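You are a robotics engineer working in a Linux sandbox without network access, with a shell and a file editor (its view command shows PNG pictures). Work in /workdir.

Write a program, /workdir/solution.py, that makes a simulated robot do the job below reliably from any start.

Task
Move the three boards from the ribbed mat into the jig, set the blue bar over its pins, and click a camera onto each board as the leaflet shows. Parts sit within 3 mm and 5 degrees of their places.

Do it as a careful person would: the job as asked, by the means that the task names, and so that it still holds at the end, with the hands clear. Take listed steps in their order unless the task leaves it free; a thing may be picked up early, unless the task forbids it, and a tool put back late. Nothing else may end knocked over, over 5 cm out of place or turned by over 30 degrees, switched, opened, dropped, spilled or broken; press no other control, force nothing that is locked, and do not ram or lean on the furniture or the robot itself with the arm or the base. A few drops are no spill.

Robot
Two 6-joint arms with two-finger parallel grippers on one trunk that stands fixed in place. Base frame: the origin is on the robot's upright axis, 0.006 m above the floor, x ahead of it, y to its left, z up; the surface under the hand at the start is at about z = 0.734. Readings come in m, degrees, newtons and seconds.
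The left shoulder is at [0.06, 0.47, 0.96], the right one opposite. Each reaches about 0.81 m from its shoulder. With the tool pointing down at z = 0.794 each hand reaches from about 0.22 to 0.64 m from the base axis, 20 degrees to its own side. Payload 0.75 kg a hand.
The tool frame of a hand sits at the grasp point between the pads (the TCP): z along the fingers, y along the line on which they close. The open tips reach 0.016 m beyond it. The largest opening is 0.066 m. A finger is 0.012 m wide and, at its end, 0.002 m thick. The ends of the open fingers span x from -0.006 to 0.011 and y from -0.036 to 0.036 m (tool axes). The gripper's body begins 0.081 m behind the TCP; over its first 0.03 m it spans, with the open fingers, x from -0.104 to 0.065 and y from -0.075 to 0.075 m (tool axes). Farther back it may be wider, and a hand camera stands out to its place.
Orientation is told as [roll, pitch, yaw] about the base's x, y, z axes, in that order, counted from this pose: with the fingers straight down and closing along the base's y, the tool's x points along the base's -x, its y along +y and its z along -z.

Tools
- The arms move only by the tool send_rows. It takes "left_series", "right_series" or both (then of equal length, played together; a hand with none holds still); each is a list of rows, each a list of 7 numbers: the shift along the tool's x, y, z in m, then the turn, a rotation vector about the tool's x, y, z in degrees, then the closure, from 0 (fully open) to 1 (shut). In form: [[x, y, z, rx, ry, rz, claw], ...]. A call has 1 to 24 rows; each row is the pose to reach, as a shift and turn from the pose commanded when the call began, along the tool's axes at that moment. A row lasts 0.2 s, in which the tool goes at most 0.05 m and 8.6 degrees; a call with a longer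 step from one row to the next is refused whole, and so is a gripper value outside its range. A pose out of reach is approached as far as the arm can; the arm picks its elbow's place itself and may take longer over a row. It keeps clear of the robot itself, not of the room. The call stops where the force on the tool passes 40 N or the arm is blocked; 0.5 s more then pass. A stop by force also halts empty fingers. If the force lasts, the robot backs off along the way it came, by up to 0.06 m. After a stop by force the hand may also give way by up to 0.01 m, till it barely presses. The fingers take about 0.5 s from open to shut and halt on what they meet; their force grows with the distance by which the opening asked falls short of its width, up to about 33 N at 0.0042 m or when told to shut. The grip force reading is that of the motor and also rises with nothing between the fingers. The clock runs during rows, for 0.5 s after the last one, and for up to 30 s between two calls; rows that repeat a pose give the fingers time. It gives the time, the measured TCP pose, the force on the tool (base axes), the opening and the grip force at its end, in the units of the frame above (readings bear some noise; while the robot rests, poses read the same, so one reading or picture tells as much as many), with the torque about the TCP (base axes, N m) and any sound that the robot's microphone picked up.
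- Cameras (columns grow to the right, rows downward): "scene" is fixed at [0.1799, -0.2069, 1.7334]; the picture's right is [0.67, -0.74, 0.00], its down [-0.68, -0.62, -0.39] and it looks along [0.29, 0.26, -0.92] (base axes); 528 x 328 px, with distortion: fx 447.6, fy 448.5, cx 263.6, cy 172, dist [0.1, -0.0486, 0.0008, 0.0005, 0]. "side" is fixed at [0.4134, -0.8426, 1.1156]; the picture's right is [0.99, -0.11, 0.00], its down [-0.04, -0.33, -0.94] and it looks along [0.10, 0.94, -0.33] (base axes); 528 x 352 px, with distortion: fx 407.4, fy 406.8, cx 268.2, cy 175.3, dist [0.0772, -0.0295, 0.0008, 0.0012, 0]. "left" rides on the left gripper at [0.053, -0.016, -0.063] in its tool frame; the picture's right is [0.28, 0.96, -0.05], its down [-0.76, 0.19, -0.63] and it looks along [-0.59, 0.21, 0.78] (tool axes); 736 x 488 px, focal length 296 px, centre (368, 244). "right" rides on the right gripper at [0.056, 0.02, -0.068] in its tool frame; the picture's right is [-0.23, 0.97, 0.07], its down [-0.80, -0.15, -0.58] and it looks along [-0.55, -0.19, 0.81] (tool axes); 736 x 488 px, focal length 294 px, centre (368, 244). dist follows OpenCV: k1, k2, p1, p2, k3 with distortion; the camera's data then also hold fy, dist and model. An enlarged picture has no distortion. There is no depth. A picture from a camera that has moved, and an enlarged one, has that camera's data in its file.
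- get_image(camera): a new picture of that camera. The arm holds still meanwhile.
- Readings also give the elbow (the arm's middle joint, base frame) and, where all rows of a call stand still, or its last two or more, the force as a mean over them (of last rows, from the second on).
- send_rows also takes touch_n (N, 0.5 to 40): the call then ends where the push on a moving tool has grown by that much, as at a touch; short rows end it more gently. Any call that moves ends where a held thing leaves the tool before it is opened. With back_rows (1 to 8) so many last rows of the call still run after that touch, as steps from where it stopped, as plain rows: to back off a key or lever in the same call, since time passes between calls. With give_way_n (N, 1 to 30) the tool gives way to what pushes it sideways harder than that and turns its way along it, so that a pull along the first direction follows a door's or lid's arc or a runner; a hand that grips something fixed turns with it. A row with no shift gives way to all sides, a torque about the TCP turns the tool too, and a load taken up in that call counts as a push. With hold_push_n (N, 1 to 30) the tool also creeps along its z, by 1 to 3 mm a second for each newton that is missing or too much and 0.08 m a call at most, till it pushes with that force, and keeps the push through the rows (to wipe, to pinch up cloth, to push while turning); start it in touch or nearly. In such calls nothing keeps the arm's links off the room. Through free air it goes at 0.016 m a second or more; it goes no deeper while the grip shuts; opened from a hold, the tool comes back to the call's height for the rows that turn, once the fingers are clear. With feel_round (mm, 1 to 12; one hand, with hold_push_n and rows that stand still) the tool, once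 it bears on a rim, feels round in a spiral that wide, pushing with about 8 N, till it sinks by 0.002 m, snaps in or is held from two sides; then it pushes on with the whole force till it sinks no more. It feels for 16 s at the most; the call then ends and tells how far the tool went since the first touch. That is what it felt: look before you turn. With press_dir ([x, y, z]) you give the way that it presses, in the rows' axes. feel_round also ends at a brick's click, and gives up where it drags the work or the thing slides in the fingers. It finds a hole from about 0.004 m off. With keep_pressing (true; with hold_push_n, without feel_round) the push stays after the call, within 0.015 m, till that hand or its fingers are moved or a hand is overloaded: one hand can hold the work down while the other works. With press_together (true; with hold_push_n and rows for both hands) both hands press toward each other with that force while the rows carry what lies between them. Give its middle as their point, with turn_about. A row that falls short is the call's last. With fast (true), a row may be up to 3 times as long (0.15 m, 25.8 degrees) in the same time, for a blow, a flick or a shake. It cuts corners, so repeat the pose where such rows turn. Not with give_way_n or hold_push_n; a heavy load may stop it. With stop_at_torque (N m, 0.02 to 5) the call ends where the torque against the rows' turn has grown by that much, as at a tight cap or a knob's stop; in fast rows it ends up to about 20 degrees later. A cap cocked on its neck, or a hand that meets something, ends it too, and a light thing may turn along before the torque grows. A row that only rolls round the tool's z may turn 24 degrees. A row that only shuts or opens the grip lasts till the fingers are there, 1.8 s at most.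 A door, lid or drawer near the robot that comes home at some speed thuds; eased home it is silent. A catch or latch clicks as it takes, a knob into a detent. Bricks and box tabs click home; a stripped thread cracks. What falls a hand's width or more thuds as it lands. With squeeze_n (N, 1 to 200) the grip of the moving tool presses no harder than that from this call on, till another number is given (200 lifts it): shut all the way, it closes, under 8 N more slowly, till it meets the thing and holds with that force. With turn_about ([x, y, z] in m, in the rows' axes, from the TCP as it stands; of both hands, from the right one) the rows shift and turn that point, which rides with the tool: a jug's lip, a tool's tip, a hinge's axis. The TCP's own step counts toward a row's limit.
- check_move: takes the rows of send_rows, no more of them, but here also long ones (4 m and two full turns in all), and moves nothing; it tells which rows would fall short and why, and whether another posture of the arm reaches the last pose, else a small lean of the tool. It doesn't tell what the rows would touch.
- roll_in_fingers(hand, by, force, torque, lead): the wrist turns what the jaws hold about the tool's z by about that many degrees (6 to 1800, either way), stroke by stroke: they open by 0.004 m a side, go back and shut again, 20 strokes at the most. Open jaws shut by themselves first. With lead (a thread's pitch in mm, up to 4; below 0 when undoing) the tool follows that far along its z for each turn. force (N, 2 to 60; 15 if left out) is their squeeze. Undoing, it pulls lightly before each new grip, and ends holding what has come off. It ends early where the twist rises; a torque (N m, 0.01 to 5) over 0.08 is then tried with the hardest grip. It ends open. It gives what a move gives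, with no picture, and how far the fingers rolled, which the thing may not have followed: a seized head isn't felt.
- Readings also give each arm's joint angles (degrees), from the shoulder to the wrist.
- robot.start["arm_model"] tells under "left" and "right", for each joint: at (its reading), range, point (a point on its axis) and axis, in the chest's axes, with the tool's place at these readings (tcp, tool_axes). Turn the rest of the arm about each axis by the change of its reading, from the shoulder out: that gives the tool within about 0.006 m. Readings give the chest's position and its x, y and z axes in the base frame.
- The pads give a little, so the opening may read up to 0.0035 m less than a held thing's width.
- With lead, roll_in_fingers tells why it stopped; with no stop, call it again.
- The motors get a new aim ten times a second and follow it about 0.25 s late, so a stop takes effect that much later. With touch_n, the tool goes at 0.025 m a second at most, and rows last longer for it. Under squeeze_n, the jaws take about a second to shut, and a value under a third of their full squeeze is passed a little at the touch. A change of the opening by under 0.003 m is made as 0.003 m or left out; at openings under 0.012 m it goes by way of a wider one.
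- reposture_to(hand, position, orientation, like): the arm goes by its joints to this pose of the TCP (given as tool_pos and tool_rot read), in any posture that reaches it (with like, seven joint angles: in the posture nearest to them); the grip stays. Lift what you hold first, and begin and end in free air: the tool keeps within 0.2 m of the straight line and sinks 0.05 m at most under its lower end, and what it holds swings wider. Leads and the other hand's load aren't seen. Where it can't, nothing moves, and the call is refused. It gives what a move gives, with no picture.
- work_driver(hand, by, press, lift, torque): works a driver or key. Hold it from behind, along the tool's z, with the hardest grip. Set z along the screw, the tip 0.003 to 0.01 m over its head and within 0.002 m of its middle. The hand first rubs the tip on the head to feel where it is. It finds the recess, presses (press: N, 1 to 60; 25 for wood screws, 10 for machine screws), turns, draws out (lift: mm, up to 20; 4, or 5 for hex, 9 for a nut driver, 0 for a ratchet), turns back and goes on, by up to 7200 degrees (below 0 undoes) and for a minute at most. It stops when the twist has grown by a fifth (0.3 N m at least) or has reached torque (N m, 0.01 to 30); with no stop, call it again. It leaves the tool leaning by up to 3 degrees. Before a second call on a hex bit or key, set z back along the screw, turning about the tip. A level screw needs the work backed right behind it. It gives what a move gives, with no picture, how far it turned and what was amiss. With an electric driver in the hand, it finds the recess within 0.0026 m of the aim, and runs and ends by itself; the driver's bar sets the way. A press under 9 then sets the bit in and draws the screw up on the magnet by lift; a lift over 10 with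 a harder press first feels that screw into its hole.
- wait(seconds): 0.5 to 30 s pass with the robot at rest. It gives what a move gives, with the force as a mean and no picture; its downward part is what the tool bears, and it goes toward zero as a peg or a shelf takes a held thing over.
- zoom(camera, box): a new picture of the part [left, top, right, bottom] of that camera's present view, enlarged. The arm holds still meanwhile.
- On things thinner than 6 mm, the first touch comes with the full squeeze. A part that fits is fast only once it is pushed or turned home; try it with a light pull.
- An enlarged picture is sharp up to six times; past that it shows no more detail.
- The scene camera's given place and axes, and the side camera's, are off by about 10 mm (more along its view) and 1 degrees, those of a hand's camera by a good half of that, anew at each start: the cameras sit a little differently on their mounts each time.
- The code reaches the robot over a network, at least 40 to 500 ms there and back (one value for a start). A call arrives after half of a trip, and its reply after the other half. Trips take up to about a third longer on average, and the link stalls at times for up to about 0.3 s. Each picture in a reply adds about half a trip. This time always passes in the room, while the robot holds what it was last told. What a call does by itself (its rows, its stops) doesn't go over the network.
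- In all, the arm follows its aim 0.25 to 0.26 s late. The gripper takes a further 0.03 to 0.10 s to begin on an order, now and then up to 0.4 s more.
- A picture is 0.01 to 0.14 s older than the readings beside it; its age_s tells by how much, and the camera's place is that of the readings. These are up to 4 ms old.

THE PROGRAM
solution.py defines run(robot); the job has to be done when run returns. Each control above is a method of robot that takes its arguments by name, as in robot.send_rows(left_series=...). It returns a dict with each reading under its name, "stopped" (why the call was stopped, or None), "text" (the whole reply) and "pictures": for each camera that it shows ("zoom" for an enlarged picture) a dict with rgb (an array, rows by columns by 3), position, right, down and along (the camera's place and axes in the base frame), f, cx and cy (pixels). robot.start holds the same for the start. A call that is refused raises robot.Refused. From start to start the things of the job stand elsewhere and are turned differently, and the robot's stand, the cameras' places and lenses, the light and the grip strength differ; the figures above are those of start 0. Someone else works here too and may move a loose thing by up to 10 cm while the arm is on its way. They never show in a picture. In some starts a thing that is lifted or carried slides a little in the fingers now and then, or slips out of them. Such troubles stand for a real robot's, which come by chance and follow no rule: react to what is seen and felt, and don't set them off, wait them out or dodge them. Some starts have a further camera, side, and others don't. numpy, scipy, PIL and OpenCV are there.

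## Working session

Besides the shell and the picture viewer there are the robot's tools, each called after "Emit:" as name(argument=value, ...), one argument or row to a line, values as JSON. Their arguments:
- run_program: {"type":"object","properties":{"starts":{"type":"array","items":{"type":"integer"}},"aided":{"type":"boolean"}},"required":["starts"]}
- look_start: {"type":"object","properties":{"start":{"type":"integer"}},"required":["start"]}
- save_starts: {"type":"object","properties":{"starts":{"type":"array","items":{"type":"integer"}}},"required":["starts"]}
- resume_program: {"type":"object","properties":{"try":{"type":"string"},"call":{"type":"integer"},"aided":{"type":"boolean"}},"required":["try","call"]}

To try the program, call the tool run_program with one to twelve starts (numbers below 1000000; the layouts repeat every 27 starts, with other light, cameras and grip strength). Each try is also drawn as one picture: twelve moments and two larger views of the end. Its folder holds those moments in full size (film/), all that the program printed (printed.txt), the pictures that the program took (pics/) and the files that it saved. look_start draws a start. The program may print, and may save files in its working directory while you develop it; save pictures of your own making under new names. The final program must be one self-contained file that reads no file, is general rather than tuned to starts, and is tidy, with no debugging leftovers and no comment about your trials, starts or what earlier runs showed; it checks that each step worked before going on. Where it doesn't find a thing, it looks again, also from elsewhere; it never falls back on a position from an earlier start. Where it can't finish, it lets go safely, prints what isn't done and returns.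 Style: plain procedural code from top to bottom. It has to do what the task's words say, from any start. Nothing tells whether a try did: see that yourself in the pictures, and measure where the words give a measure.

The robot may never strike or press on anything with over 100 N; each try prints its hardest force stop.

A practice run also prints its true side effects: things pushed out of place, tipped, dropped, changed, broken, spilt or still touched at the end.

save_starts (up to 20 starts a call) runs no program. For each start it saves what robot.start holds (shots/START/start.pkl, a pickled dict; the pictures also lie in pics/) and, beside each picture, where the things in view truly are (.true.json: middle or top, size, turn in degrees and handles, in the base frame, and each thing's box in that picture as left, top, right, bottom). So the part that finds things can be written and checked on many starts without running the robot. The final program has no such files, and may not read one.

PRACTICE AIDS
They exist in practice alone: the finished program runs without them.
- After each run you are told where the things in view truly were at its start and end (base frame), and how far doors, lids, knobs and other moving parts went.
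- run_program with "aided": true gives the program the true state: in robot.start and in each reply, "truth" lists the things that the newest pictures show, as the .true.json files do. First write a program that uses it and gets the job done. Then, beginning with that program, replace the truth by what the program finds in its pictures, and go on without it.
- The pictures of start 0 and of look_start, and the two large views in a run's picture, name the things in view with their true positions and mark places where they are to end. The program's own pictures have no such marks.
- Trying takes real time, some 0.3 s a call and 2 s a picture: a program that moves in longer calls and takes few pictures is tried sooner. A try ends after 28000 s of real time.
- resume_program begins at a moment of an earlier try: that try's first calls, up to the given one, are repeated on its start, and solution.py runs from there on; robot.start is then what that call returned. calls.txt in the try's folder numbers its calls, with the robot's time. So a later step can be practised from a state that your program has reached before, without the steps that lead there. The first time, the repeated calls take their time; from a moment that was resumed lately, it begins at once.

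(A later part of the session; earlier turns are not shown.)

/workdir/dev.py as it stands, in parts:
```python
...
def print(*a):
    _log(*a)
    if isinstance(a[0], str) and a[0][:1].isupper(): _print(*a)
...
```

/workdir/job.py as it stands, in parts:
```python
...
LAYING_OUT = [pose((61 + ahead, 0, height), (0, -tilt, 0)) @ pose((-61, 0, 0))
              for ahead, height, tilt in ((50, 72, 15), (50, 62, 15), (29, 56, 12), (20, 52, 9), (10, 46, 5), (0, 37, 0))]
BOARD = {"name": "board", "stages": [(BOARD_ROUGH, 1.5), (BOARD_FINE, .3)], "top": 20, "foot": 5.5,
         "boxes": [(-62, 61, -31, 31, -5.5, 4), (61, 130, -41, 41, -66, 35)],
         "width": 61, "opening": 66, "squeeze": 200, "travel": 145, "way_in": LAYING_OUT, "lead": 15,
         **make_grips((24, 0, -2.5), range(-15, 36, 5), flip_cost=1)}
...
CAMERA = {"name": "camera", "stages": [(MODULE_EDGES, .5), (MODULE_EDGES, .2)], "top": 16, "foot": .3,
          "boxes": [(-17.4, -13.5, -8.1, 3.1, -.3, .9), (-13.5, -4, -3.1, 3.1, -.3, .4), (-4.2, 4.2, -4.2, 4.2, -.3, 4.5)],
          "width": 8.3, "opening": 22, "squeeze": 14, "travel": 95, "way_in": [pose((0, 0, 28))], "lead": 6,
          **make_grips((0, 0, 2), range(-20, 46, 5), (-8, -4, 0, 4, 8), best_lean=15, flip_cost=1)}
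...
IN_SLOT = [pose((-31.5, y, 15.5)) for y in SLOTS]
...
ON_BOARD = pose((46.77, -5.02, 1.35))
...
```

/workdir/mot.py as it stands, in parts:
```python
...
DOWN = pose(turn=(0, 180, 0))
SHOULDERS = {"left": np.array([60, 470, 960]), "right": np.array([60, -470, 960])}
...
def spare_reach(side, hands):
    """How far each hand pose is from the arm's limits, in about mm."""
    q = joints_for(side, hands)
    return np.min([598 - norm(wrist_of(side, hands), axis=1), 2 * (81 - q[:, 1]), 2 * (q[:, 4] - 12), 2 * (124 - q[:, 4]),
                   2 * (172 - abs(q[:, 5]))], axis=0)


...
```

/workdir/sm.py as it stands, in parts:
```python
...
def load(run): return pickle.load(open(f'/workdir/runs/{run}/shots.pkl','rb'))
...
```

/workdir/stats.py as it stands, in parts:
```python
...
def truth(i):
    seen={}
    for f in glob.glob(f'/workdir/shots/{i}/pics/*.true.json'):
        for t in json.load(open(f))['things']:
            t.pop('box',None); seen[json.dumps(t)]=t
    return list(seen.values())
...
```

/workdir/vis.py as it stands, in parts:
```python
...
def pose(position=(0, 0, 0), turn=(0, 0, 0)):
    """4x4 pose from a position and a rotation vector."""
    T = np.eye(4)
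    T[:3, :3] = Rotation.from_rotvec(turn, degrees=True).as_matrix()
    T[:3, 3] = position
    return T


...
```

```bash
cd /workdir && cat job.py
```

```text
from mot import *

# ---------------------------------------------------------------- the things of the job
# Boxes are x0, x1, y0, y1, z0, z1 in the thing's own frame. A grip is the hand's pose in that frame.


def make_grips(point, leans, rolls=(0,), best_lean=0, flip_cost=0.0):
    """Grips across the thing's y axis, with the camera on either side, and how awkward each is."""
    choices = [(lean, roll, flip) for lean in leans for roll in rolls for flip in (0, 1)]
    return {"grips": np.array([pose(point, (roll, 0, 0)) @ pose(turn=(0, -lean, 0)) @ pose(turn=(0, 0, 180 * flip)) @ DOWN
                               for lean, roll, flip in choices]),
            "awkward": np.array([((lean - best_lean) / 30) ** 2 + (roll / 5) ** 2 + flip_cost * flip for lean, roll, flip in choices])}


# A lifted board's printer hangs down from its hinge, so the board is drawn backwards as it sinks to lay the printer out.
LAYING_OUT = [pose((61 + ahead, 0, height), (0, -tilt, 0)) @ pose((-61, 0, 0))
              for ahead, height, tilt in ((50, 72, 15), (50, 62, 15), (29, 56, 12), (20, 52, 9), (10, 46, 5), (0, 37, 0))]
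BOARD = {"name": "board", "stages": [(BOARD_ROUGH, 1.5), (BOARD_FINE, .3)], "top": 20, "foot": 5.5,
         "boxes": [(-62, 61, -31, 31, -5.5, 4), (61, 130, -41, 41, -66, 35)],
         "width": 61, "opening": 66, "squeeze": 200, "travel": 145, "way_in": LAYING_OUT, "lead": 15,
         **make_grips((24, 0, -2.5), range(-15, 36, 5), flip_cost=1)}
BAR = {"name": "bar", "stages": [(BAR_EDGES, 2), (BAR_EDGES, .6)], "top": 17, "foot": 17, "boxes": [(-155, 155, -8, 8, -17, 0)],
       "width": 16, "opening": 36, "squeeze": 200, "travel": 110, "way_in": [pose((0, 0, 48))], "lead": 28,
       **make_grips((0, 0, -8), range(-35, 36, 5))}
CAMERA = {"name": "camera", "stages": [(MODULE_EDGES, .5), (MODULE_EDGES, .2)], "top": 16, "foot": .3,
          "boxes": [(-17.4, -13.5, -8.1, 3.1, -.3, .9), (-13.5, -4, -3.1, 3.1, -.3, .4), (-4.2, 4.2, -4.2, 4.2, -.3, 4.5)],
          "width": 8.3, "opening": 22, "squeeze": 14, "travel": 95, "way_in": [pose((0, 0, 28))], "lead": 6,
          **make_grips((0, 0, 2), range(-20, 46, 5), (-8, -4, 0, 4, 8), best_lean=15, flip_cost=1)}
JIG = {"name": "jig", "stages": [(JIG_EDGES, 3), (np.vstack([JIG_EDGES, POST_EDGES]), .6)], "top": 8,
       "boxes": [(-108, 108, -160, 160, -8, 21), (-88, -71, 136, 154, 0, 45), (-88, -71, -154, -136, 0, 45)]}
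REST = {"name": "module rest", "stages": [(REST_EDGES, 2), (REST_EDGES, .7)], "top": 10, "boxes": [(-48, 48, -52, 52, -10, 5)]}
IN_SLOT = [pose((-31.5, y, 15.5)) for y in SLOTS]
ON_PINS = [pose((-79.5, 0, 34), (0, 0, turn)) for turn in (90, -90)]
ON_BOARD = pose((46.77, -5.02, 1.35))
PLATFORM = (np.eye(4), (-500, 135, -800, 800, 0, 833))
BEHIND_JIG = (160, 600, -900, 900, 0, 300)
TRAVEL_HEIGHT = 100


def corners_of(box):
    return np.array([(x, y, z) for x in box[:2] for y in box[2:4] for z in box[4:]])


def offset_between(a, b):
    """Distance and angle between two poses."""
    return norm((a - b)[:3, 3]), norm(turn_of(inv(a) @ b))


# ---------------------------------------------------------------- looking


def sight(arm, thing, reach, twist, covers=(), leeway=None):
    """Looks closely for the thing near its last known place; gives its pose and how well it was made out."""
    edges = thing["kind"]["stages"][-1][0][:, :3]
    view = look(arm, apply(thing["place"], np.vstack([edges + (x, y, 0) for x in (-reach, reach) for y in (-reach, reach)])))
    for cover in covers:
        for box in cover["kind"]["boxes"]:
            hide(view, apply(cover["place"], corners_of(box)))
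    slack = min(reach / 3, 10)
    return home_in(view, thing["kind"]["stages"], thing["place"], reach, twist, leeway or (reach, reach, slack, 2, 2, twist))


def locate(arm, thing, reach, twist=4, covers=()):
    place, share = sight(arm, thing, reach, twist, covers)
    if share < 0.4:
        raise Mishap(f"the {thing['kind']['name']} was not seen where it was expected")
    thing["place"] = place


def candidates(cell, arm, view, kind, centre, reach, count):
    """Things of the kind in the view that are not known yet, each checked in an enlarged picture."""
    shape, grain = kind["stages"][0]
    found = []
    for guess in scan(view, shape, centre, reach, 180, grain * (1 + (reach > 150) / 2), count):
        place, share = fit([(view, shape)], guess, grain * np.array([4, 3, 2, 1.4, 1]), (15, 15, 8, 2, 2, 10))
        known = [thing for thing in cell["things"] + found if thing["kind"] is kind]
        if share > 0.6 and all(offset_between(thing["place"], place)[0] > kind.get("width", 0) for thing in known):
            place, share = sight(arm, {"kind": kind, "place": place}, 5 * grain, 5)
            if share > 0.55 and not on_sample_card(view, place):
                found.append({"kind": kind, "place": place})
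    return found


def on_sample_card(view, place):
    beside = pixels(view, apply(inv(view["pose"]) @ place, [[(0, 36, -5), (0, -36, -5), (-70, 0, -5)]]))
    red, green, blue = sample(view["rgb"], beside)[0].T
    return np.sum((green > 1.6 * blue) & (red > green) & (red < 1.4 * green)) >= 2


VIEWPOINTS = [("left", 430, 200), ("left", 430, 80), ("left", 290, 100), ("right", 430, -80), ("right", 290, -120), ("right", 430, -280),
              ("left", 330, 330), ("left", 520, 330), ("right", 330, -380), ("right", 520, -380)]


def things_of(cell, kind):
    return [thing for thing in cell["things"] if thing["kind"] is kind]


def survey(cell, wanted):
    """Looks over the bench from one viewpoint after another till the wanted number of each kind is known."""
    for side, x, y in VIEWPOINTS:
        missing = [(kind, count) for kind, count in wanted if len(things_of(cell, kind)) < count]
        if not missing:
            return
        arm = use(cell, side)
        set_opening(arm, 66)
        travel(cell, arm, pose((x, y, 1020), (0, -8, 0)) @ DOWN)
        view = look(arm)
        for kind, count in missing:
            found = candidates(cell, arm, view, kind, pose((x + 50, y, cell["bench"] + kind["top"])), 300, 2 * count)
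            cell["things"] += found[:count - len(things_of(cell, kind))]
    for kind, count in wanted:
        if len(things_of(cell, kind)) < count:
            raise Mishap(f"a {kind['name']} was not found")


def survey_rest(cell):
    """Finds the camera modules that lie on the rest."""
    rest = things_of(cell, REST)[0]
    arm = use(cell, "right")
    set_opening(arm, 66)
    travel(cell, arm, pose(rest["place"][:3, 3] + (10, 0, 150), (0, -8, 0)) @ DOWN)
    locate(arm, rest, 40, 10)
    view = look(arm, apply(rest["place"], corners_of(REST["boxes"][0])))
    cell["things"] += candidates(cell, arm, view, CAMERA, rest["place"] @ pose((0, 0, 5)), 55, 6)


# ---------------------------------------------------------------- planning


def obstacles(cell, but=None):
    return cell["fixed"] + [(thing["place"], box) for thing in cell["things"] if thing is not but for box in thing["kind"]["boxes"]]


def clearance(places, points, blocks):
    """For each of the places, how near the points that ride on it come to any block."""
    room = np.full(len(places), 100.0)
    for frame, (x0, x1, y0, y1, _, top) in blocks:
        relative = inv(frame) @ places
        x, y, z = np.swapaxes(relative[:, :3, :3] @ points.T + relative[:, :3, 3:], 0, 1)
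        room = np.minimum(room, np.max([x0 - x, x - x1, y0 - y, y - y1, z - top], axis=0).min(1))
    return room


def hand_points(opening):
    body = [(x, y, -97) for x in (-106, -50, 0, 63) for y in (-75, 0, 75)] + [(66, y, -75) for y in (-25, 25)]
    return np.vstack([body] + [finger_corners(opening, side, (25, 45, 70)) for side in (1, -1)])


def outline_points(kind):
    return np.array([(x, y, box[4]) for box in kind["boxes"] for x in np.linspace(*box[:2], 7) for y in np.linspace(*box[2:4], 3)])


def backed_off(hands, height):
    """Hand poses that much higher: the first 30 mm straight up, the rest back along the fingers."""
    hands = np.array(hands)
    slant = np.maximum(np.asarray(height) - 30, 0)[..., None]
    hands[..., :3, 3] += slant * hands[..., :3, 2] / hands[..., 2:3, 2]
    hands[..., 2, 3] += np.minimum(height, 30)
    return hands


def aloft(cell, hands, height=TRAVEL_HEIGHT):
    return backed_off(hands, np.maximum(cell["bench"] + height - hands[..., 2, 3], 0))


def strain(cell, side, thing, places, grips, putting):
    """Grows as taking or putting the thing brings the hand near the arm's limits or other things."""
    kind = thing["kind"]
    stations = [places @ grips] + [places @ step @ grips for step in kind["way_in"][:2] if putting]
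    reach = np.min([spare_reach(side, hands) for hands in stations + [aloft(cell, stations[putting], kind["travel"])]], axis=0)
    room = np.min([clearance(hands, hand_points(kind["opening"]), obstacles(cell, thing)) for hands in stations[::2]], axis=0)
    return np.exp(np.minimum((15 - reach) / 7, 20)) + np.exp(np.minimum((8 - room) / 4, 20))


def free_spots(cell, thing):
    """Places on the bare bench for the thing, and how cramped each is."""
    kind = thing["kind"]
    spots = np.array([pose((x, y, cell["bench"] + kind["foot"]), (0, 0, yaw))
                      for x in range(190, 520, 30) for y in range(-300, 301, 30) for yaw in range(0, 360, 20)])
    blocks = [block for block in obstacles(cell, thing) if block is not cell["floor"]]
    room = np.min([clearance(spots @ pose((ahead, 0, 0)), outline_points(kind) * (1, 1, 0) - (0, 0, 50), blocks)
                   for ahead in (0, kind["way_in"][0][0, 3] * 0.8)], axis=0)
    return spots[room > 15], np.exp((30 - room[room > 15]) / 8)


def plan(cell, thing, goals):
    """Cost, arm, grip and goal of the best way to move the thing; the goal is a free spot if it has to be taken anew there."""
    grips, awkward = thing["kind"]["grips"], thing["kind"]["awkward"]
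    takes = sorted((cost, side, i) for side in SHOULDERS
                   for i, cost in enumerate(awkward + strain(cell, side, thing, thing["place"], grips, False)))
    puts = sorted((cost, side, i, k) for side in SHOULDERS for k, goal in enumerate(goals)
                  for i, cost in enumerate(awkward + strain(cell, side, thing, goal, grips, True)))
    take_cost = {(side, i): cost for cost, side, i in takes}
    cost, side, i, k = min((cost + take_cost[side, i], side, i, k) for cost, side, i, k in puts)
    best = {"cost": cost, "side": side, "grip": grips[i], "goal": k}
    relay_cost = 6 + 6 * thing.get("relays", 0)
    if cost > takes[0][0] + puts[0][0] + relay_cost:
        spots, cramped = free_spots(cell, thing)
        onward = np.min([cost + strain(cell, side, thing, spots, grips[i], False) for cost, side, i, _ in puts[:8]], axis=0)
        for cost, side, i in takes[:8]:
            total = relay_cost + cost + strain(cell, side, thing, spots, grips[i], True) + cramped + onward
            if total.min(initial=np.inf) < best["cost"]:
                best = {"cost": total.min(), "side": side, "grip": grips[i], "spot": spots[total.argmin()]}
    return best


# ---------------------------------------------------------------- moving about


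def travel(cell, arm, goal, load=()):
    """Takes the hand to the goal at travel height, turning it round in the open if need be."""
    side = arm["side"]
    if arm["hand"][2, 3] < cell["bench"] + TRAVEL_HEIGHT - 15:
        withdraw(cell, arm)
    start, routes = arm["hand"], []
    for spin in (0, 1, -1):
        routes.append(direct := between(start, goal, 30, spin))
        for skip in (0, len(direct) // 4):
            turning = np.array(direct[skip:len(direct) - skip])
            turning[:, :2, 3] = 390, 0.6 * SHOULDERS[side][1]
            routes.append([*between(start, turning[0], 30), *turning[1:], *between(turning[-1], goal, 30)])
    points = np.vstack([hand_points(arm["width"]), *load])

    def merit(route):
        hands = np.array([start, *route])
        jump = abs(np.diff(joints_for(side, hands), axis=0)).max()
        return min(10, spare_reach(side, hands[1:]).min(), clearance(hands[1:], points, cell["fixed"]).min(), 40 - jump) - len(route) / 20

    drive(arm, joints_for(side, np.array(max(routes, key=merit))), 45)


def withdraw(cell, arm, height=TRAVEL_HEIGHT):
    glide(arm, raised(arm["hand"], 30), aloft(cell, arm["hand"], max(height, arm["hand"][2, 3] + 31 - cell["bench"])))


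def park(cell, arm):
    place = pose((300, 1.1 * SHOULDERS[arm["side"]][1], 950)) @ DOWN
    if offset_between(arm["hand"], place)[0] > 30:
        travel(cell, arm, place)


def use(cell, side):
    """The arm of that side, with the other one out of its way."""
    park(cell, cell["arms"]["left" if side == "right" else "right"])
    return cell["arms"][side]


def lower(arm, distance, step):
    """Lowers the hand till it bears on something; tells whether it does."""
    start = arm["hand"]
    while start[2, 3] - arm["hand"][2, 3] < distance:
        height = arm["hand"][2, 3]
        nudge(arm, raised(start, height - start[2, 3] - step), free=False)
        if height - arm["hand"][2, 3] < step / 2:
            return True
    return False


# ---------------------------------------------------------------- handling


def pick(cell, arm, thing, grip):
    kind = thing["kind"]
    set_opening(arm, kind["opening"])
    travel(cell, arm, aloft(cell, thing["place"] @ grip))
    locate(arm, thing, 30, 10)
    for height, reach in ((35, 8), (14, 4)):
        glide(arm, backed_off(thing["place"] @ grip, height))
        locate(arm, thing, reach)
    nudge(arm, raised(thing["place"] @ grip, 8))
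    locate(arm, thing, 2, 2)
    for _ in range(3):
        nudge(arm, thing["place"] @ grip)
        if offset_between(arm["hand"], thing["place"] @ grip)[0] < 0.8:
            break
    set_opening(arm, 0, squeeze_n=kind["squeeze"])
    thing["grip"] = inv(thing["place"]) @ arm["hand"]
    withdraw(cell, arm, kind["travel"])
    check_hold(arm, thing, 5)


def check_hold(arm, thing, reach):
    """Measures how the thing sits in the fingers."""
    if abs(arm["width"] - thing["kind"]["width"] + 1) > 3.5:
        raise Mishap(f"the {thing['kind']['name']} is not in the fingers")
    thing["place"] = arm["hand"] @ inv(thing["grip"])
    locate(arm, thing, reach)
    thing["grip"] = inv(thing["place"]) @ arm["hand"]


def carry(cell, arm, thing, goal):
    kind, grip = thing["kind"], thing["grip"]
    travel(cell, arm, aloft(cell, goal @ kind["way_in"][0] @ grip, kind["travel"]), [apply(inv(grip), outline_points(kind))])
    check_hold(arm, thing, 5)


def let_go(cell, arm, thing):
    thing["place"] = arm["hand"] @ inv(thing.pop("grip"))
    set_opening(arm, min(thing["kind"]["width"] + 5, 66))
    withdraw(cell, arm)


def set_down(cell, arm, thing, spot):
    carry(cell, arm, thing, spot)
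    glide(arm, *(spot @ step @ thing["grip"] for step in thing["kind"]["way_in"] + [pose((0, 0, 15))]))
    check_hold(arm, thing, 5)
    if not lower(arm, 40, 5):
        raise Mishap("the bench was not felt")
    let_go(cell, arm, thing)


def set_in(cell, arm, thing, base, seat):
    """Puts the held thing on its seat on the base, guided by the hand's camera."""
    way_in, lead = thing["kind"]["way_in"], thing["kind"]["lead"]
    covers = [other for other in cell["things"] if other is not base and "grips" in other["kind"]]
    carry(cell, arm, thing, base["place"] @ seat)
    locate(arm, base, 30, 8, covers)
    for steps, reach in ((way_in[:1], 8), (way_in[1:] + [pose((0, 0, lead + 4))], 4)):
        glide(arm, *(base["place"] @ seat @ step @ thing["grip"] for step in steps))
        check_hold(arm, thing, 2)
        locate(arm, base, reach, 3, covers)
    for height in (lead + 2, lead + 1, lead, lead):
        nudge(arm, raised(base["place"] @ seat @ thing["grip"], height))
        check_hold(arm, thing, 2)
        locate(arm, base, 2, 2, covers)
        if norm((inv(base["place"] @ seat) @ thing["place"])[:2, 3]) < 0.6:
            break
    nudge(arm, base["place"] @ seat @ thing["grip"], free=False)
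    lower(arm, 12, 4)
    check_hold(arm, thing, 3)
    print("set in", (inv(base["place"] @ seat) @ thing["place"])[:3, 3], turn_of(inv(base["place"] @ seat) @ thing["place"]))
    let_go(cell, arm, thing)
    set_opening(arm, 66)
    locate(arm, thing, 8)
    locate(arm, base, 8, 3, covers)
    print("check", (inv(base["place"] @ seat) @ thing["place"])[:3, 3], turn_of(inv(base["place"] @ seat) @ thing["place"]))


def bring(cell, things, base, seats):
    """Brings the handiest of the things to its seat on the base, by way of the bench if no one grip suits both ends."""
    while True:
        ways = [(plan(cell, thing, [base["place"] @ seat for seat in seats]), thing) for thing in things]
        way, thing = min(ways, key=lambda pair: pair[0]["cost"])
        things = [thing]
        print(thing["kind"]["name"], thing["place"][:3, 3], {k: v for k, v in way.items() if k not in ("grip", "spot")}, way["grip"][:3, 2], way["grip"][0, 0], way.get("spot", np.eye(4))[:3, 3])
        arm = use(cell, way["side"])
        pick(cell, arm, thing, way["grip"])
        if "spot" not in way:
            set_in(cell, arm, thing, base, seats[way["goal"]])
            thing["done"] = True
            return thing
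        set_down(cell, arm, thing, way["spot"])
        thing["relays"] = thing.get("relays", 0) + 1


def set_up(robot):
    cell = {"arms": {side: make_arm(robot, side) for side in SHOULDERS}, "things": [], "bench": 740.0, "fixed": [PLATFORM]}
    for arm in cell["arms"].values():
        park(cell, arm)
        calibrate(arm)
    survey(cell, [(BOARD, 3), (JIG, 1), (BAR, 1), (REST, 1)])
    jig = things_of(cell, JIG)[0]
    cell["bench"] = np.mean([thing["place"][2, 3] - thing["kind"]["top"] for thing in cell["things"]])
    cell["floor"] = (np.eye(4), (-2000, 2000, -2000, 2000, 0, cell["bench"]))
    cell["fixed"] += [cell["floor"], (jig["place"], BEHIND_JIG)]
    cell["fixed"] += [(board["place"], (-85, 155, -65, 65, -20, -6)) for board in things_of(cell, BOARD)]
    return cell


def run(robot):
    cell = set_up(robot)
    jig = things_of(cell, JIG)[0]
    boards = []
    for seat in IN_SLOT:
        boards.append(bring(cell, [board for board in things_of(cell, BOARD) if "done" not in board], jig, [seat]))
    bring(cell, things_of(cell, BAR), jig, ON_PINS)
    survey_rest(cell)
    print([(t["kind"]["name"], t["place"][:3, 3]) for t in cell["things"]])
```

```bash
cd /workdir && cat dev.py build.py ov.py; ls runs; python ov.py start0 "(25,26)" 2
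```

```text
# ======== development hooks
import sys as _sys, pickle as _pickle, os as _os, traceback as _tb, time as _time
np.set_printoptions(suppress=True, precision=1, linewidth=200)
_n = [0]; _calls = [0]; _os.makedirs('ov', exist_ok=True)
_home_in = home_in
def _name(stages):
    return next((k['name'] for k in (BOARD, BAR, CAMERA, JIG, REST) if k['stages'] is stages), 'x')
def _draw(view, shape, place, reach):
    im = np.clip(view['rgb'], 0, 255).astype(np.uint8); im[view['open'] == 0] = im[view['open'] == 0] // 2 + np.uint8((40, 0, 0))
    pts, edge, across, found = match_edges(view, shape, place, reach)
    if len(pts):
        at = pixels(view, apply(inv(view['pose']) @ place, pts)); good = found & (abs(((at - edge) * across).sum(1)) < 1.3)
        for (x, y), g in zip(at, good): cv2.circle(im, (int(round(x * 8)), int(round(y * 8))), 10, (0, 255, 0) if g else (255, 0, 255), -1, 16, 3)
    return im
def home_in(view, stages, guess, reach, twist, leeway):
    place, share = _home_in(view, stages, guess, reach, twist, leeway); _n[0] += 1; d = inv(guess) @ place
    f = _sys._getframe(); names = []
    while f: names.append(f.f_code.co_name); f = f.f_back
    who = '<'.join([x for x in names[1:5] if x not in ('sight', 'locate', 'run', '_run', 'bring')][:2])
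    _log(f"  #{_n[0]} c{_calls[0]} {_name(stages)} {who} r{reach} q{share:.2f} d{d[:3, 3]} {turn_of(d)}")
    cv2.imwrite(f'ov/{_n[0]}.jpg', _draw(view, stages[-1][0], place, stages[-1][1])[..., ::-1])
    _pickle.dump((dict(view, rgb=cv2.imencode('.png', np.clip(view['rgb'] + .5, 0, 255).astype(np.uint8))[1], open=cv2.imencode('.png', view['open'])[1]), _name(stages), guess, reach, twist, leeway, place, share), open(f'ov/{_n[0]}.pkl', 'wb'))
    return place, share
def _log(*a):
    with open('log.txt', 'a') as f: _print(*a, file=f)
_print = print
def print(*a):
    _log(*a)
    if isinstance(a[0], str) and a[0][:1].isupper(): _print(*a)
_drive = drive; _moves = []
def drive(arm, angles, step, free=True):
    m = dict(side=arm['side'], q0=joints_now(arm), want=np.array(angles), step=step, free=free, aim0=arm['aim'], trim=arm['trim'].copy(), hold='grip' in str([t.keys() for t in _cell.get('things', [])]))
    _drive(arm, angles, step, free); m.update(q1=joints_now(arm), aim1=arm['aim']); _moves.append(m); _pickle.dump(_moves, open('moves.pkl', 'wb'))
_cell = {}
_set_up = set_up
def set_up(robot):
    global _cell
    _cell = _set_up(robot); return _cell
_nudge = nudge
def nudge(arm, goal, free=True):
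    d = (goal - arm['hand'])[:3, 3]; _nudge(arm, goal, free)
    _log(f"    nudge c{_calls[0]} {d} miss {(arm['hand'] - goal)[:3, 3]} spare {spare_reach(arm['side'], arm['hand'][None])} F{arm['reply'][arm['side'] + '_contact_force']} w{arm['width']:.1f}")
class _Robot:
    def __init__(s, r): s.r = r; s.start = r.start
    def __getattr__(s, k):
        def call(**kw):
            _calls[0] += 1; rep = getattr(s.r, k)(**kw)
            extra = [l for l in rep['text'].split('\n') if any(w in l.lower() for w in ('sound', 'heard', 'click', 'thud'))]
            if extra or rep.get('stopped'): _log('    !!', _calls[0], extra, rep.get('stopped'))
            return rep
        return call
_run = run
def run(robot):
    t = _time.time()
    try: _run(_Robot(robot))
    except Exception: _log(_tb.format_exc()); _print(_tb.format_exc()[-300:])
    _print('real', round(_time.time() - t), 'cpu', round(_time.process_time()))
_s = [0]
def snap(arm, cam='side', size=110, dz=-20):
    r = arm['robot']; p = r.start['pictures'].get(cam) or r.start['pictures']['scene']; cam = cam if cam in r.start['pictures'] else 'scene'
    v = make_view(p); loc = apply(inv(v['pose']), arm['hand'][:3, 3] + (0, 0, dz)); u = pixels(v, loc); h, w = p['rgb'].shape[:2]
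    e = np.array([1, h / w]) * max(size * v['f'] / loc[2], w / 12); c = np.clip(u - e, 0, np.array([w, h]) - 2 * e)
    im = r.zoom(camera=cam, box=[*c.tolist(), *(c + 2 * e).tolist()])['pictures']['zoom']['rgb']; _s[0] += 1
    cv2.imwrite(f'ov/{1000 + _s[0]}.jpg', im[..., ::-1]); _log(f'  snap {1000 + _s[0]}')
import sys,re
src=open('vis.py').read()+'\n\n'+open('mot.py').read().replace('from vis import *\n\n','')+'\n\n'+open('job.py').read().replace('from mot import *\n\n','')
for extra in sys.argv[1:]: src+=open(extra).read()
open('solution.py','w').write(src); compile(src,'solution.py','exec'); print(len(src.split('\n')),'lines')
import sys,cv2,glob
from sm import sheet
run=sorted(glob.glob(f'runs/*{sys.argv[1]}'))[-1]; idx=list(eval(sys.argv[2])); cols=int(sys.argv[3]) if len(sys.argv)>3 else 4
sheet([cv2.imread(f'{run}/ov/{i}.jpg')[...,::-1] for i in idx],'v/a.png',cols,min(1,1600/736/cols),idx)
003_start0
004_start0
005_start10
006_start10
007_start10
008_start10
010_start10
011_start10
012_start0
012_start13
012_start3
013_start0
013_start13
013_start3
014_start13
014_start3
015_start13
016_start0
017_start0
018_start0
```

View /workdir/v/a.png

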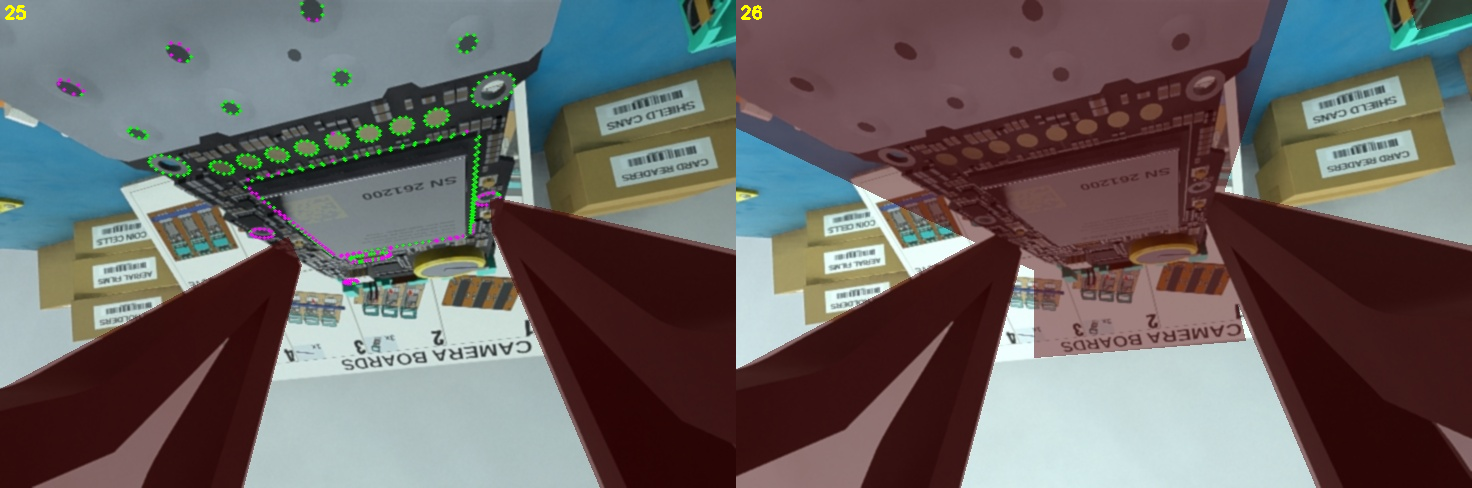

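```bash
cd /workdir && grep -v nudge runs/018_start0/log.txt | cut -c1-200; ls runs/018_start0; tail -5 runs/018_start0/calls.txt | cut -c1-200
```

```text
  #1 c12 board candidates<survey r7.5 q0.86 d[ 1.2  0.2 -4.7] [0.1 0.8 0. ]
  #2 c13 board candidates<survey r7.5 q0.88 d[ 0.7 -0.8 -3.3] [ 0.3  0.7 -0.1]
  #3 c14 board candidates<survey r7.5 q0.87 d[-0.6 -0.5 -1. ] [-0.2 -0.3  0.2]
  #4 c15 board candidates<survey r7.5 q0.40 d[-2.  -0.6 -3.4] [ 0.2 -1.7 -0.1]
  #5 c16 board candidates<survey r7.5 q0.46 d[-1.5  0.2 -2.6] [-0.3 -1.4 -0.3]
  #6 c17 jig candidates<survey r15 q0.43 d[ 1.6 -2.   2.1] [-0.1 -0.2  0.1]
  #7 c21 jig candidates<survey r15 q0.51 d[ 0.2  0.3 -0.6] [ 0.   0.1 -0. ]
  #8 c22 module rest candidates<survey r10 q0.37 d[-2.   0.3  0.8] [-0.9 -0.8 -0.4]
  #9 c26 jig candidates<survey r15 q0.83 d[ 0.6 -1.5 -3.2] [-0.5  0.4 -0.2]
  #10 c27 bar candidates<survey r10 q0.96 d[-1.5 -1.  -2.3] [ 3.3  1.2 -0.5]
  #11 c28 module rest candidates<survey r10 q0.51 d[ 2.2  2.7 -0.2] [ 0.1  0.2 -2.1]
  #12 c33 module rest candidates<survey r10 q1.00 d[-1.1 -0.3 -1.5] [ 0.5 -0.1 -0.2]
board [425.  369.  753.6] {'cost': np.float64(15.466115917864279), 'side': 'left'} [-0.2  0.  -1. ] -0.9848077530122081 [250.   90.  736.3]
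  #13 c38 board pick r30 q0.86 d[ 8.4 -5.7 -0.5] [ 0.1 -0.   1.2]
  #14 c40 board pick r8 q0.90 d[-1.2  0.1  0.4] [-0.   0.2  0.1]
  #15 c42 board pick r4 q0.92 d[-0.8 -0.3 -0.2] [-0.1  0.1  0.1]
  #16 c44 board pick r2 q0.92 d[-0.3 -0.1  0.3] [-0.1  0.   0. ]
  #17 c51 board check_hold<pick r5 q0.89 d[-0.9  1.6  0.8] [ 0.2  0.5 -0.2]
  #18 c54 board check_hold<carry r5 q0.96 d[ 0.  0. -0.] [-0.1  0.1  0. ]
  #19 c57 board check_hold<set_down r5 q0.96 d[-0.  0. -0.] [-0.1  0.1  0. ]
board [249.   89.9 749.8] {'cost': np.float64(9.463080837215028), 'side': 'right', 'goal': 0} [ 0.6  0.  -0.8] -0.8191520442889918 [0. 0. 0.]
  #20 c65 board pick r30 q0.79 d[-6.7  4.  -6.7] [ 2.6 -0.2  3.7]
  #21 c67 board pick r8 q0.75 d[ 0.3 -2.6  1.2] [-0.  -0.2  0.2]
  #22 c69 board pick r4 q0.72 d[ 0.5 -1.   0. ] [ 0.  -0.1 -0.1]
  #23 c71 board pick r2 q0.76 d[ 0.2 -0.2 -0. ] [ 0.1 -0.1  0.1]
  #24 c78 board check_hold<pick r5 q0.73 d[ 0.2 -2.1  0.2] [-0.1  0.3 -0.2]
  #25 c80 board check_hold<carry r5 q0.60 d[0.1 0.  1. ] [-0.1  1.6 -0.3]
  #26 c81 jig set_in r30 q0.00 d[-30.  -30.   -0.6] [-0. -0. -8.]
Traceback (most recent call last):
  File "solution.py", line 852, in run
    try: _run(_Robot(robot))
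         ~~~~^^^^^^^^^^^^^^^
  File "solution.py", line 792, in run
    boards.append(bring(cell, [board for board in things_of(cell, BOARD) if "done" not in board], jig, [seat]))
                  ~~~~~^^^^^^^^^^^^^^^^^^^^^^^^^^^^^^^^^^^^^^^^^^^^^^^^^^^^^^^^^^^^^^^^^^^^^^^^^^^^^^^^^^^^^^^
  File "solution.py", line 766, in bring
    set_in(cell, arm, thing, base, seats[way["goal"]])
    ~~~~~~^^^^^^^^^^^^^^^^^^^^^^^^^^^^^^^^^^^^^^^^^^^^
  File "solution.py", line 734, in set_in
    locate(arm, base, 30, 8, covers)
    ~~~~~~^^^^^^^^^^^^^^^^^^^^^^^^^^
  File "solution.py", line 483, in locate
    raise Mishap(f"the {thing['kind']['name']} was not seen where it was expected")
<run_path>.Mishap: the jig was not seen where it was expected

calls.txt
film
film.png
log.txt
moves.pkl
ov
pics
printed.txt
solution.py
77 152.0 s send_rows
78 152.2 s zoom
79 157.4 s send_rows
80 157.6 s zoom
81 158.2 s zoom
```

```bash
cd /workdir; cat stats.py | head -30; python - <<'E'
from stats import truth
import json
t=truth(0)
print(json.dumps(t)[:2500])
import pickle
print(pickle.load(open('jigs.pkl','rb')))
E
```

```text
import pickle,json,glob,numpy as np,cv2
def ray(p,uv):
    K=np.array([[p['f'],0,p['cx']],[0,p.get('fy',p['f']),p['cy']],[0,0,1]])
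    n=cv2.undistortPoints(np.asarray(uv,float).reshape(-1,1,2),K,np.asarray(p.get('dist',np.zeros(5)),float)).reshape(-1,2)
    return n[:,:1]*p['right']+n[:,1:]*p['down']+p['along']
def hit(p,uv,z):
    d=ray(p,uv); return p['position']+d*((z-p['position'][2])/d[:,2:])
def proj(p,X):
    Y=(X-p['position'])@np.array([p['right'],p['down'],p['along']]).T
    K=np.array([[p['f'],0,p['cx']],[0,p.get('fy',p['f']),p['cy']],[0,0,1]])
    return cv2.projectPoints(Y.reshape(-1,1,3),np.zeros(3),np.zeros(3),K,np.asarray(p.get('dist',np.zeros(5)),float))[0].reshape(-1,2)
def truth(i):
    seen={}
    for f in glob.glob(f'/workdir/shots/{i}/pics/*.true.json'):
        for t in json.load(open(f))['things']:
            t.pop('box',None); seen[json.dumps(t)]=t
    return list(seen.values())
if __name__=='__main__':
  tiles=[]
  for i in range(27):
    s=pickle.load(open(f'shots/{i}/start.pkl','rb')); T=truth(i)
    p=s['pictures']['scene']
    z=[t for t in T if t['name']=='hold-down bar'][0]['foot_top_z'][0]
    xs=np.arange(0.9,0.15,-0.002); ys=np.arange(0.55,-0.55,-0.002)
    X=np.stack(np.broadcast_arrays(xs[:,None],ys[None,:],z+0.01),-1).reshape(-1,3)
    uv=proj(p,X).reshape(len(xs),len(ys),2).astype(np.float32)
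    im=cv2.remap(p['rgb'],uv[...,0],uv[...,1],cv2.INTER_LINEAR)
    for sy in (0.47,-0.47):
        cv2.circle(im,(int((0.55-sy)/0.002),int((0.9-0.06)/0.002)),300,(255,255,0),1)
    cv2.putText(im,str(i),(5,25),0,1,(255,0,0),2)
[{"name": "terminal board", "centre": [0.418, 0.369, 0.754], "size": [0.061, 0.122, 0.011], "yaw": 130.0, "tilt": 0, "foot_top_z": [0.748, 0.759]}, {"name": "terminal board", "centre": [0.481, 0.261, 0.754], "size": [0.061, 0.122, 0.011], "yaw": -63.0, "tilt": 0, "foot_top_z": [0.748, 0.759]}, {"name": "terminal board", "centre": [0.5, 0.171, 0.754], "size": [0.061, 0.122, 0.011], "yaw": -72.0, "tilt": 0, "foot_top_z": [0.748, 0.76]}, {"name": "hold-down bar", "centre": [0.375, -0.146, 0.743], "size": [0.304, 0.016, 0.017], "yaw": 93.0, "tilt": 0, "foot_top_z": [0.734, 0.751]}, {"name": "scanner camera module", "centre": [0.503, -0.333, 0.752], "size": [0.012, 0.022, 0.005], "yaw": -68.0, "tilt": 0, "foot_top_z": [0.749, 0.754]}, {"name": "scanner camera module", "centre": [0.519, -0.378, 0.752], "size": [0.012, 0.022, 0.005], "yaw": -57.0, "tilt": 0, "foot_top_z": [0.749, 0.754]}, {"name": "scanner camera module", "centre": [0.551, -0.315, 0.752], "size": [0.012, 0.022, 0.005], "yaw": -69.0, "tilt": 0, "foot_top_z": [0.749, 0.754]}, {"name": "scanner camera module", "centre": [0.567, -0.36, 0.752], "size": [0.012, 0.022, 0.005], "yaw": 95.0, "tilt": 0, "foot_top_z": [0.749, 0.754]}, {"name": "first receipt printer", "centre": [0.343, 0.309, 0.759], "moves": "turns", "axis": [-0.64, 0.77, 0.0], "pivot": [0.37, 0.33, 0.754], "now": -12.9, "shut_open": [0.0, 40.0]}, {"name": "module rest", "centre": [0.535, -0.344, 0.742], "size": [0.096, 0.104, 0.015], "yaw": -70.0, "tilt": 0, "foot_top_z": [0.734, 0.749]}, {"name": "ribbed foam mat", "centre": [0.49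, 0.283, 0.741], "size": [0.256, 0.204, 0.014], "yaw": -63.0, "tilt": 0, "foot_top_z": [0.734, 0.748]}, {"name": "third receipt printer", "centre": [0.59, 0.2, 0.766], "moves": "turns", "axis": [0.31, -0.95, 0.0], "pivot": [0.559, 0.191, 0.754], "now": 0.0, "shut_open": [0.0, 40.0]}, {"name": "second receipt printer", "centre": [0.566, 0.302, 0.766], "moves": "turns", "axis": [0.45, -0.89, 0.0], "pivot": [0.536, 0.289, 0.754], "now": 0.0, "shut_open": [0.0, 40.0]}]
[(np.float64(0.5979999999999998), np.float64(-0.07800000000000035), np.float64(13.5), 0.734), (np.float64(0.5999999999999998), np.float64(-0.0260000000000003), np.float64(5.0), 0.749), (np.float64(0.5499999999999997), np.float64(-0.1400000000000004), np.float64(-7.5), 0.738), (np.float64(0.5959999999999998), np.float64(-0.018000000000000294), np.float64(0.0), 0.738), (np.float64(0.5599999999999997), np.float64(0.01799999999999974), np.float64(5.0), 0.743), (np.float64(0.5499999999999997), np.float64(0.00799999999999973), np.float64(5.0), 0.735), (np.float64(0.6099999999999998), np.float64(-0.21600000000000047), np.float64(8.5), 0.741), (np.float64(0.5639999999999997), np.float64(-0.1380000000000004), np.float64(-3.5), 0.737), (np.float64(0.5719999999999997), np.float64(-0.17000000000000043), np.float64(5.0), 0.737), (np.float64(0.5399999999999997), np.float64(-0.1500000000000004), np.float64(-10.5), 0.741), (np.float64(0.5599999999999997), np.float64(-0.2460000000000005), np.float64(-12.5), 0.738), (np.float64(0.5339999999999997), np.float64(-0.05800000000000033), np.float64(-5.0), 0.746), (np.float64(0.5459999999999997), np.float64(-0.1500000000000004), np.float64(-7.5), 0.744), (np.float64(0.5819999999999997), np.float64(0.011999999999999733), np.float64(2.0), 0.735), (np.float64(0.5479999999999997), np.float64(-0.19600000000000045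), np.float64(-4.5), 0.737), (np.float64(0.6099999999999998), np.float64(0.03399999999999975), np.float64(0.0), 0.748), (np.float64(0.5219999999999997), np.float64(-0.08600000000000035), np.float64(-10.5), 0.738), (np.float64(0.5519999999999997), np.float64(-0.07400000000000034), np.float64(-8.5), 0.74), (np.float64(0.5979999999999998), np.float64(-0.17600000000000043), np.float64(-1.5), 0.747), (np.float64(0.5459999999999997), np.float64(-0.06200000000000033), np.float64(-6.0), 0.731), (np.float64(0.5619999999999997), np.float64(-0.016000000000000292), np.float64(9.0), 0.741), (np.float64(0.5459999999999997), np.float64(-0.16200000000000042), np.float64(-3.5), 0.739), (np.float64(0.5379999999999997), np.float64(-0.17400000000000043), np.float64(-13.0), 0.74), (np.float64(0.5219999999999997), np.float64(-0.2360000000000005), np.float64(-14.0), 0.731), (np.float64(0.5879999999999997), np.float64(-0.08800000000000036), np.float64(5.0), 0.732), (np.float64(0.5339999999999997), np.float64(-0.19600000000000045), np.float64(-7.5), 0.742), (np.float64(0.5939999999999998), np.float64(-0.004000000000000281), np.float64(3.5), 0.74)]
```

```bash
cd /workdir && cat > feas.py <<'E'
from job import *
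import pickle
J=pickle.load(open('jigs.pkl','rb'))
def rng(ls): return f"{ls[0]:>3}..{ls[-1]:<3}" if len(ls) else "   -    "
def table(kind, point, seatsf, extra):
  for i,(x,y,yaw,z) in enumerate(J):
    jig=pose((x*1000,y*1000,z*1000+8),(0,0,yaw)); out=f"{i:2d} "
    for seat in seatsf:
        for side in SHOULDERS:
            for flip in (0,1):
                ok=[]
                for lean in range(-20,61,5):
                    g=pose(point)@pose(turn=(0,-lean,0))@pose(turn=(0,0,180*flip))@DOWN
                    st=[jig@seat@s@g for s in [np.eye(4)]+extra]
                    if spare_reach(side,np.array(st)).min()>8: ok.append(lean)
                out+=(' L' if side=='left' else ' R')+'nf'[flip]+rng(ok) if ok else ' '*11
        out+='|'
    print(out)
if __name__=='__main__':
  table(BOARD,(24,0,-2.5),IN_SLOT,LAYING_OUT[:2])
  print()
  table(CAMERA,(0,0,2),[s@ON_BOARD for s in IN_SLOT],[pose((0,0,28))])
E
python feas.py | sed 's/  */ /g'
```

```text
 0 | Rn 25..60 Rf 25..60 | Rn 15..60 Rf 15..60 |
 1 Ln 35..60 Lf 35..60 | | Rn 20..60 Rf 20..60 |
 2 Rn 35..50 Rf 30..50 | Rn 0..60 Rf 0..60 | Rn-15..60 Rf-20..60 |
 3 Ln 30..60 Lf 30..60 | | Rn 20..60 Rf 20..60 |
 4 Ln 10..60 Lf 5..60 | | Rn 20..60 Rf 20..60 |
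 5 Ln 5..60 Lf 5..60 | | Rn 15..60 Rf 15..60 |
 6 Rn 15..60 Rf 15..60 | Rn 5..60 Rf 5..60 | Rn 0..50 Rf 20..60 |
 7 Rn 35..55 Rf 30..55 | Rn 5..60 Rf 5..60 | Rn-10..60 Rf-10..60 |
 8 Rn 20..60 Rf 15..60 | Rn 0..60 Rf 0..60 | Rn -5..60 Rf-10..60 |
 9 Rn 30..55 Rf 25..55 | Rn -5..60 Rf -5..60 | Rn-20..60 Rf-20..60 |
10 Rn 10..60 Rf 5..60 | Rn-10..60 Rf-15..60 | Rn-20..60 Rf-20..60 |
11 Ln 25..60 Lf 20..60 | Rn 15..60 Rf 15..60 | Rn -5..60 Rf-10..60 |
12 Rn 25..60 Rf 25..60 | Rn 0..60 Rf 0..60 | Rn-20..60 Rf-20..60 |
13 Ln 15..60 Lf 15..60 | | Rn 25..60 Rf 20..60 |
14 Rn 10..60 Rf 10..60 | Rn-10..60 Rf-10..60 | Rn-20..60 Rf-20..60 |
15 Ln 20..60 Lf 20..60 | | Rn 40..55 Rf 40..50 |
16 Ln 30..60 Lf 25..60 | Rn 5..60 Rf 5..60 | Rn-20..60 Rf-20..60 |
17 Ln 35..60 Lf 30..60 | Rn 20..60 Rf 20..60 | Rn -5..60 Rf-10..60 |
18 Rn 30..60 Rf 30..60 | Rn 10..60 Rf 10..60 | Rn -5..60 Rf -5..60 |
19 Ln 25..60 Lf 25..60 | Rn 20..60 Rf 20..60 | Rn -5..60 Rf -5..60 |
20 Ln 15..60 Lf 15..60 | Rn 35..60 Rf 30..60 | Rn 15..60 Rf 15..60 |
21 Rn 20..60 Rf 20..60 | Rn -5..60 Rf -5..60 | Rn-20..60 Rf-20..60 |
22 Rn 20..60 Rf 20..60 | Rn-10..60 Rf-10..60 | Rn-20..60 Rf-20..60 |
23 Rn 0..60 Rf 0..60 | Rn-20..60 Rf-20..60 | Rn-20..60 Rf-20..60 |
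24 | Rn 20..60 Rf 20..60 | Rn 5..60 Rf 5..60 |
25 Rn 10..60 Rf 10..60 | Rn-10..60 Rf-15..60 | Rn-20..60 Rf-20..60 |
26 Ln 25..60 Lf 25..60 | | Rn 25..60 Rf 20..60 |

 0 | Rn 30..60 Rf 30..60 | Rn 20..60 Rf 20..60 |
 1 Ln 45..60 Lf 40..60 | | Rn 25..60 Rf 25..60 |
 2 Rn 40..60 Rf 35..60 | Rn 5..60 Rf 5..60 | Rn-10..60 Rf-10..60 |
 3 Ln 40..60 Lf 35..60 | | Rn 25..60 Rf 25..60 |
 4 Ln 15..60 Lf 15..60 | | Rn 25..60 Rf 25..60 |
 5 Ln 15..60 Lf 15..60 | | Rn 20..60 Rf 20..60 |
 6 Rn 20..60 Rf 20..60 | Rn 10..60 Rf 10..60 | Rn 5..55 Rf 30..60 |
 7 Rn 40..60 Rf 40..60 | Rn 10..60 Rf 10..60 | Rn -5..60 Rf -5..60 |
 8 Rn 25..60 Rf 20..60 | Rn 10..60 Rf 5..60 | Rn 0..60 Rf 0..60 |
 9 Rn 30..60 Rf 30..60 | Rn 0..60 Rf 0..60 | Rn-20..60 Rf-20..60 |
10 Rn 15..60 Rf 10..60 | Rn -5..60 Rf-10..60 | Rn-20..60 Rf-20..60 |
11 Ln 30..60 Lf 30..60 | Rn 20..60 Rf 20..60 | Rn 0..60 Rf -5..60 |
12 Rn 30..60 Rf 30..60 | Rn 5..60 Rf 5..60 | Rn-15..60 Rf-15..60 |
13 Ln 25..60 Lf 25..60 | | Rn 30..60 Rf 25..60 |
14 Rn 15..60 Rf 15..60 | Rn -5..60 Rf -5..60 | Rn-15..60 Rf-15..60 |
15 Ln 30..60 Lf 25..60 | | Rn 45..60 Rf 45..60 |
16 Ln 35..60 Lf 35..60 | Rn 10..60 Rf 10..60 | Rn-15..60 Rf-15..60 |
17 Ln 45..60 Lf 40..60 | Rn 25..60 Rf 20..60 | Rn 0..60 Rf -5..60 |
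18 Rn 35..60 Rf 35..60 | Rn 15..60 Rf 15..60 | Rn 0..60 Rf 0..60 |
19 Ln 35..60 Lf 35..60 | Rn 25..60 Rf 25..60 | Rn 0..60 Rf 0..60 |
20 Ln 25..60 Lf 25..60 | Rn 40..60 Rf 35..60 | Rn 20..60 Rf 20..60 |
21 Rn 25..60 Rf 20..60 | Rn 0..60 Rf 0..60 | Rn-10..60 Rf-15..60 |
22 Rn 25..60 Rf 25..60 | Rn -5..60 Rf -5..60 | Rn-20..60 Rf-20..60 |
23 Rn 5..60 Rf 5..60 | Rn-20..60 Rf-20..60 | Rn-20..60 Rf-20..60 |
24 | Rn 25..60 Rf 25..60 | Rn 10..60 Rf 10..60 |
25 Rn 15..60 Rf 15..60 | Rn -5..60 Rf-10..60 | Rn-20..60 Rf-20..60 |
26 Ln 30..60 Lf 30..60 | | Rn 30..60 Rf 25..60 |
```

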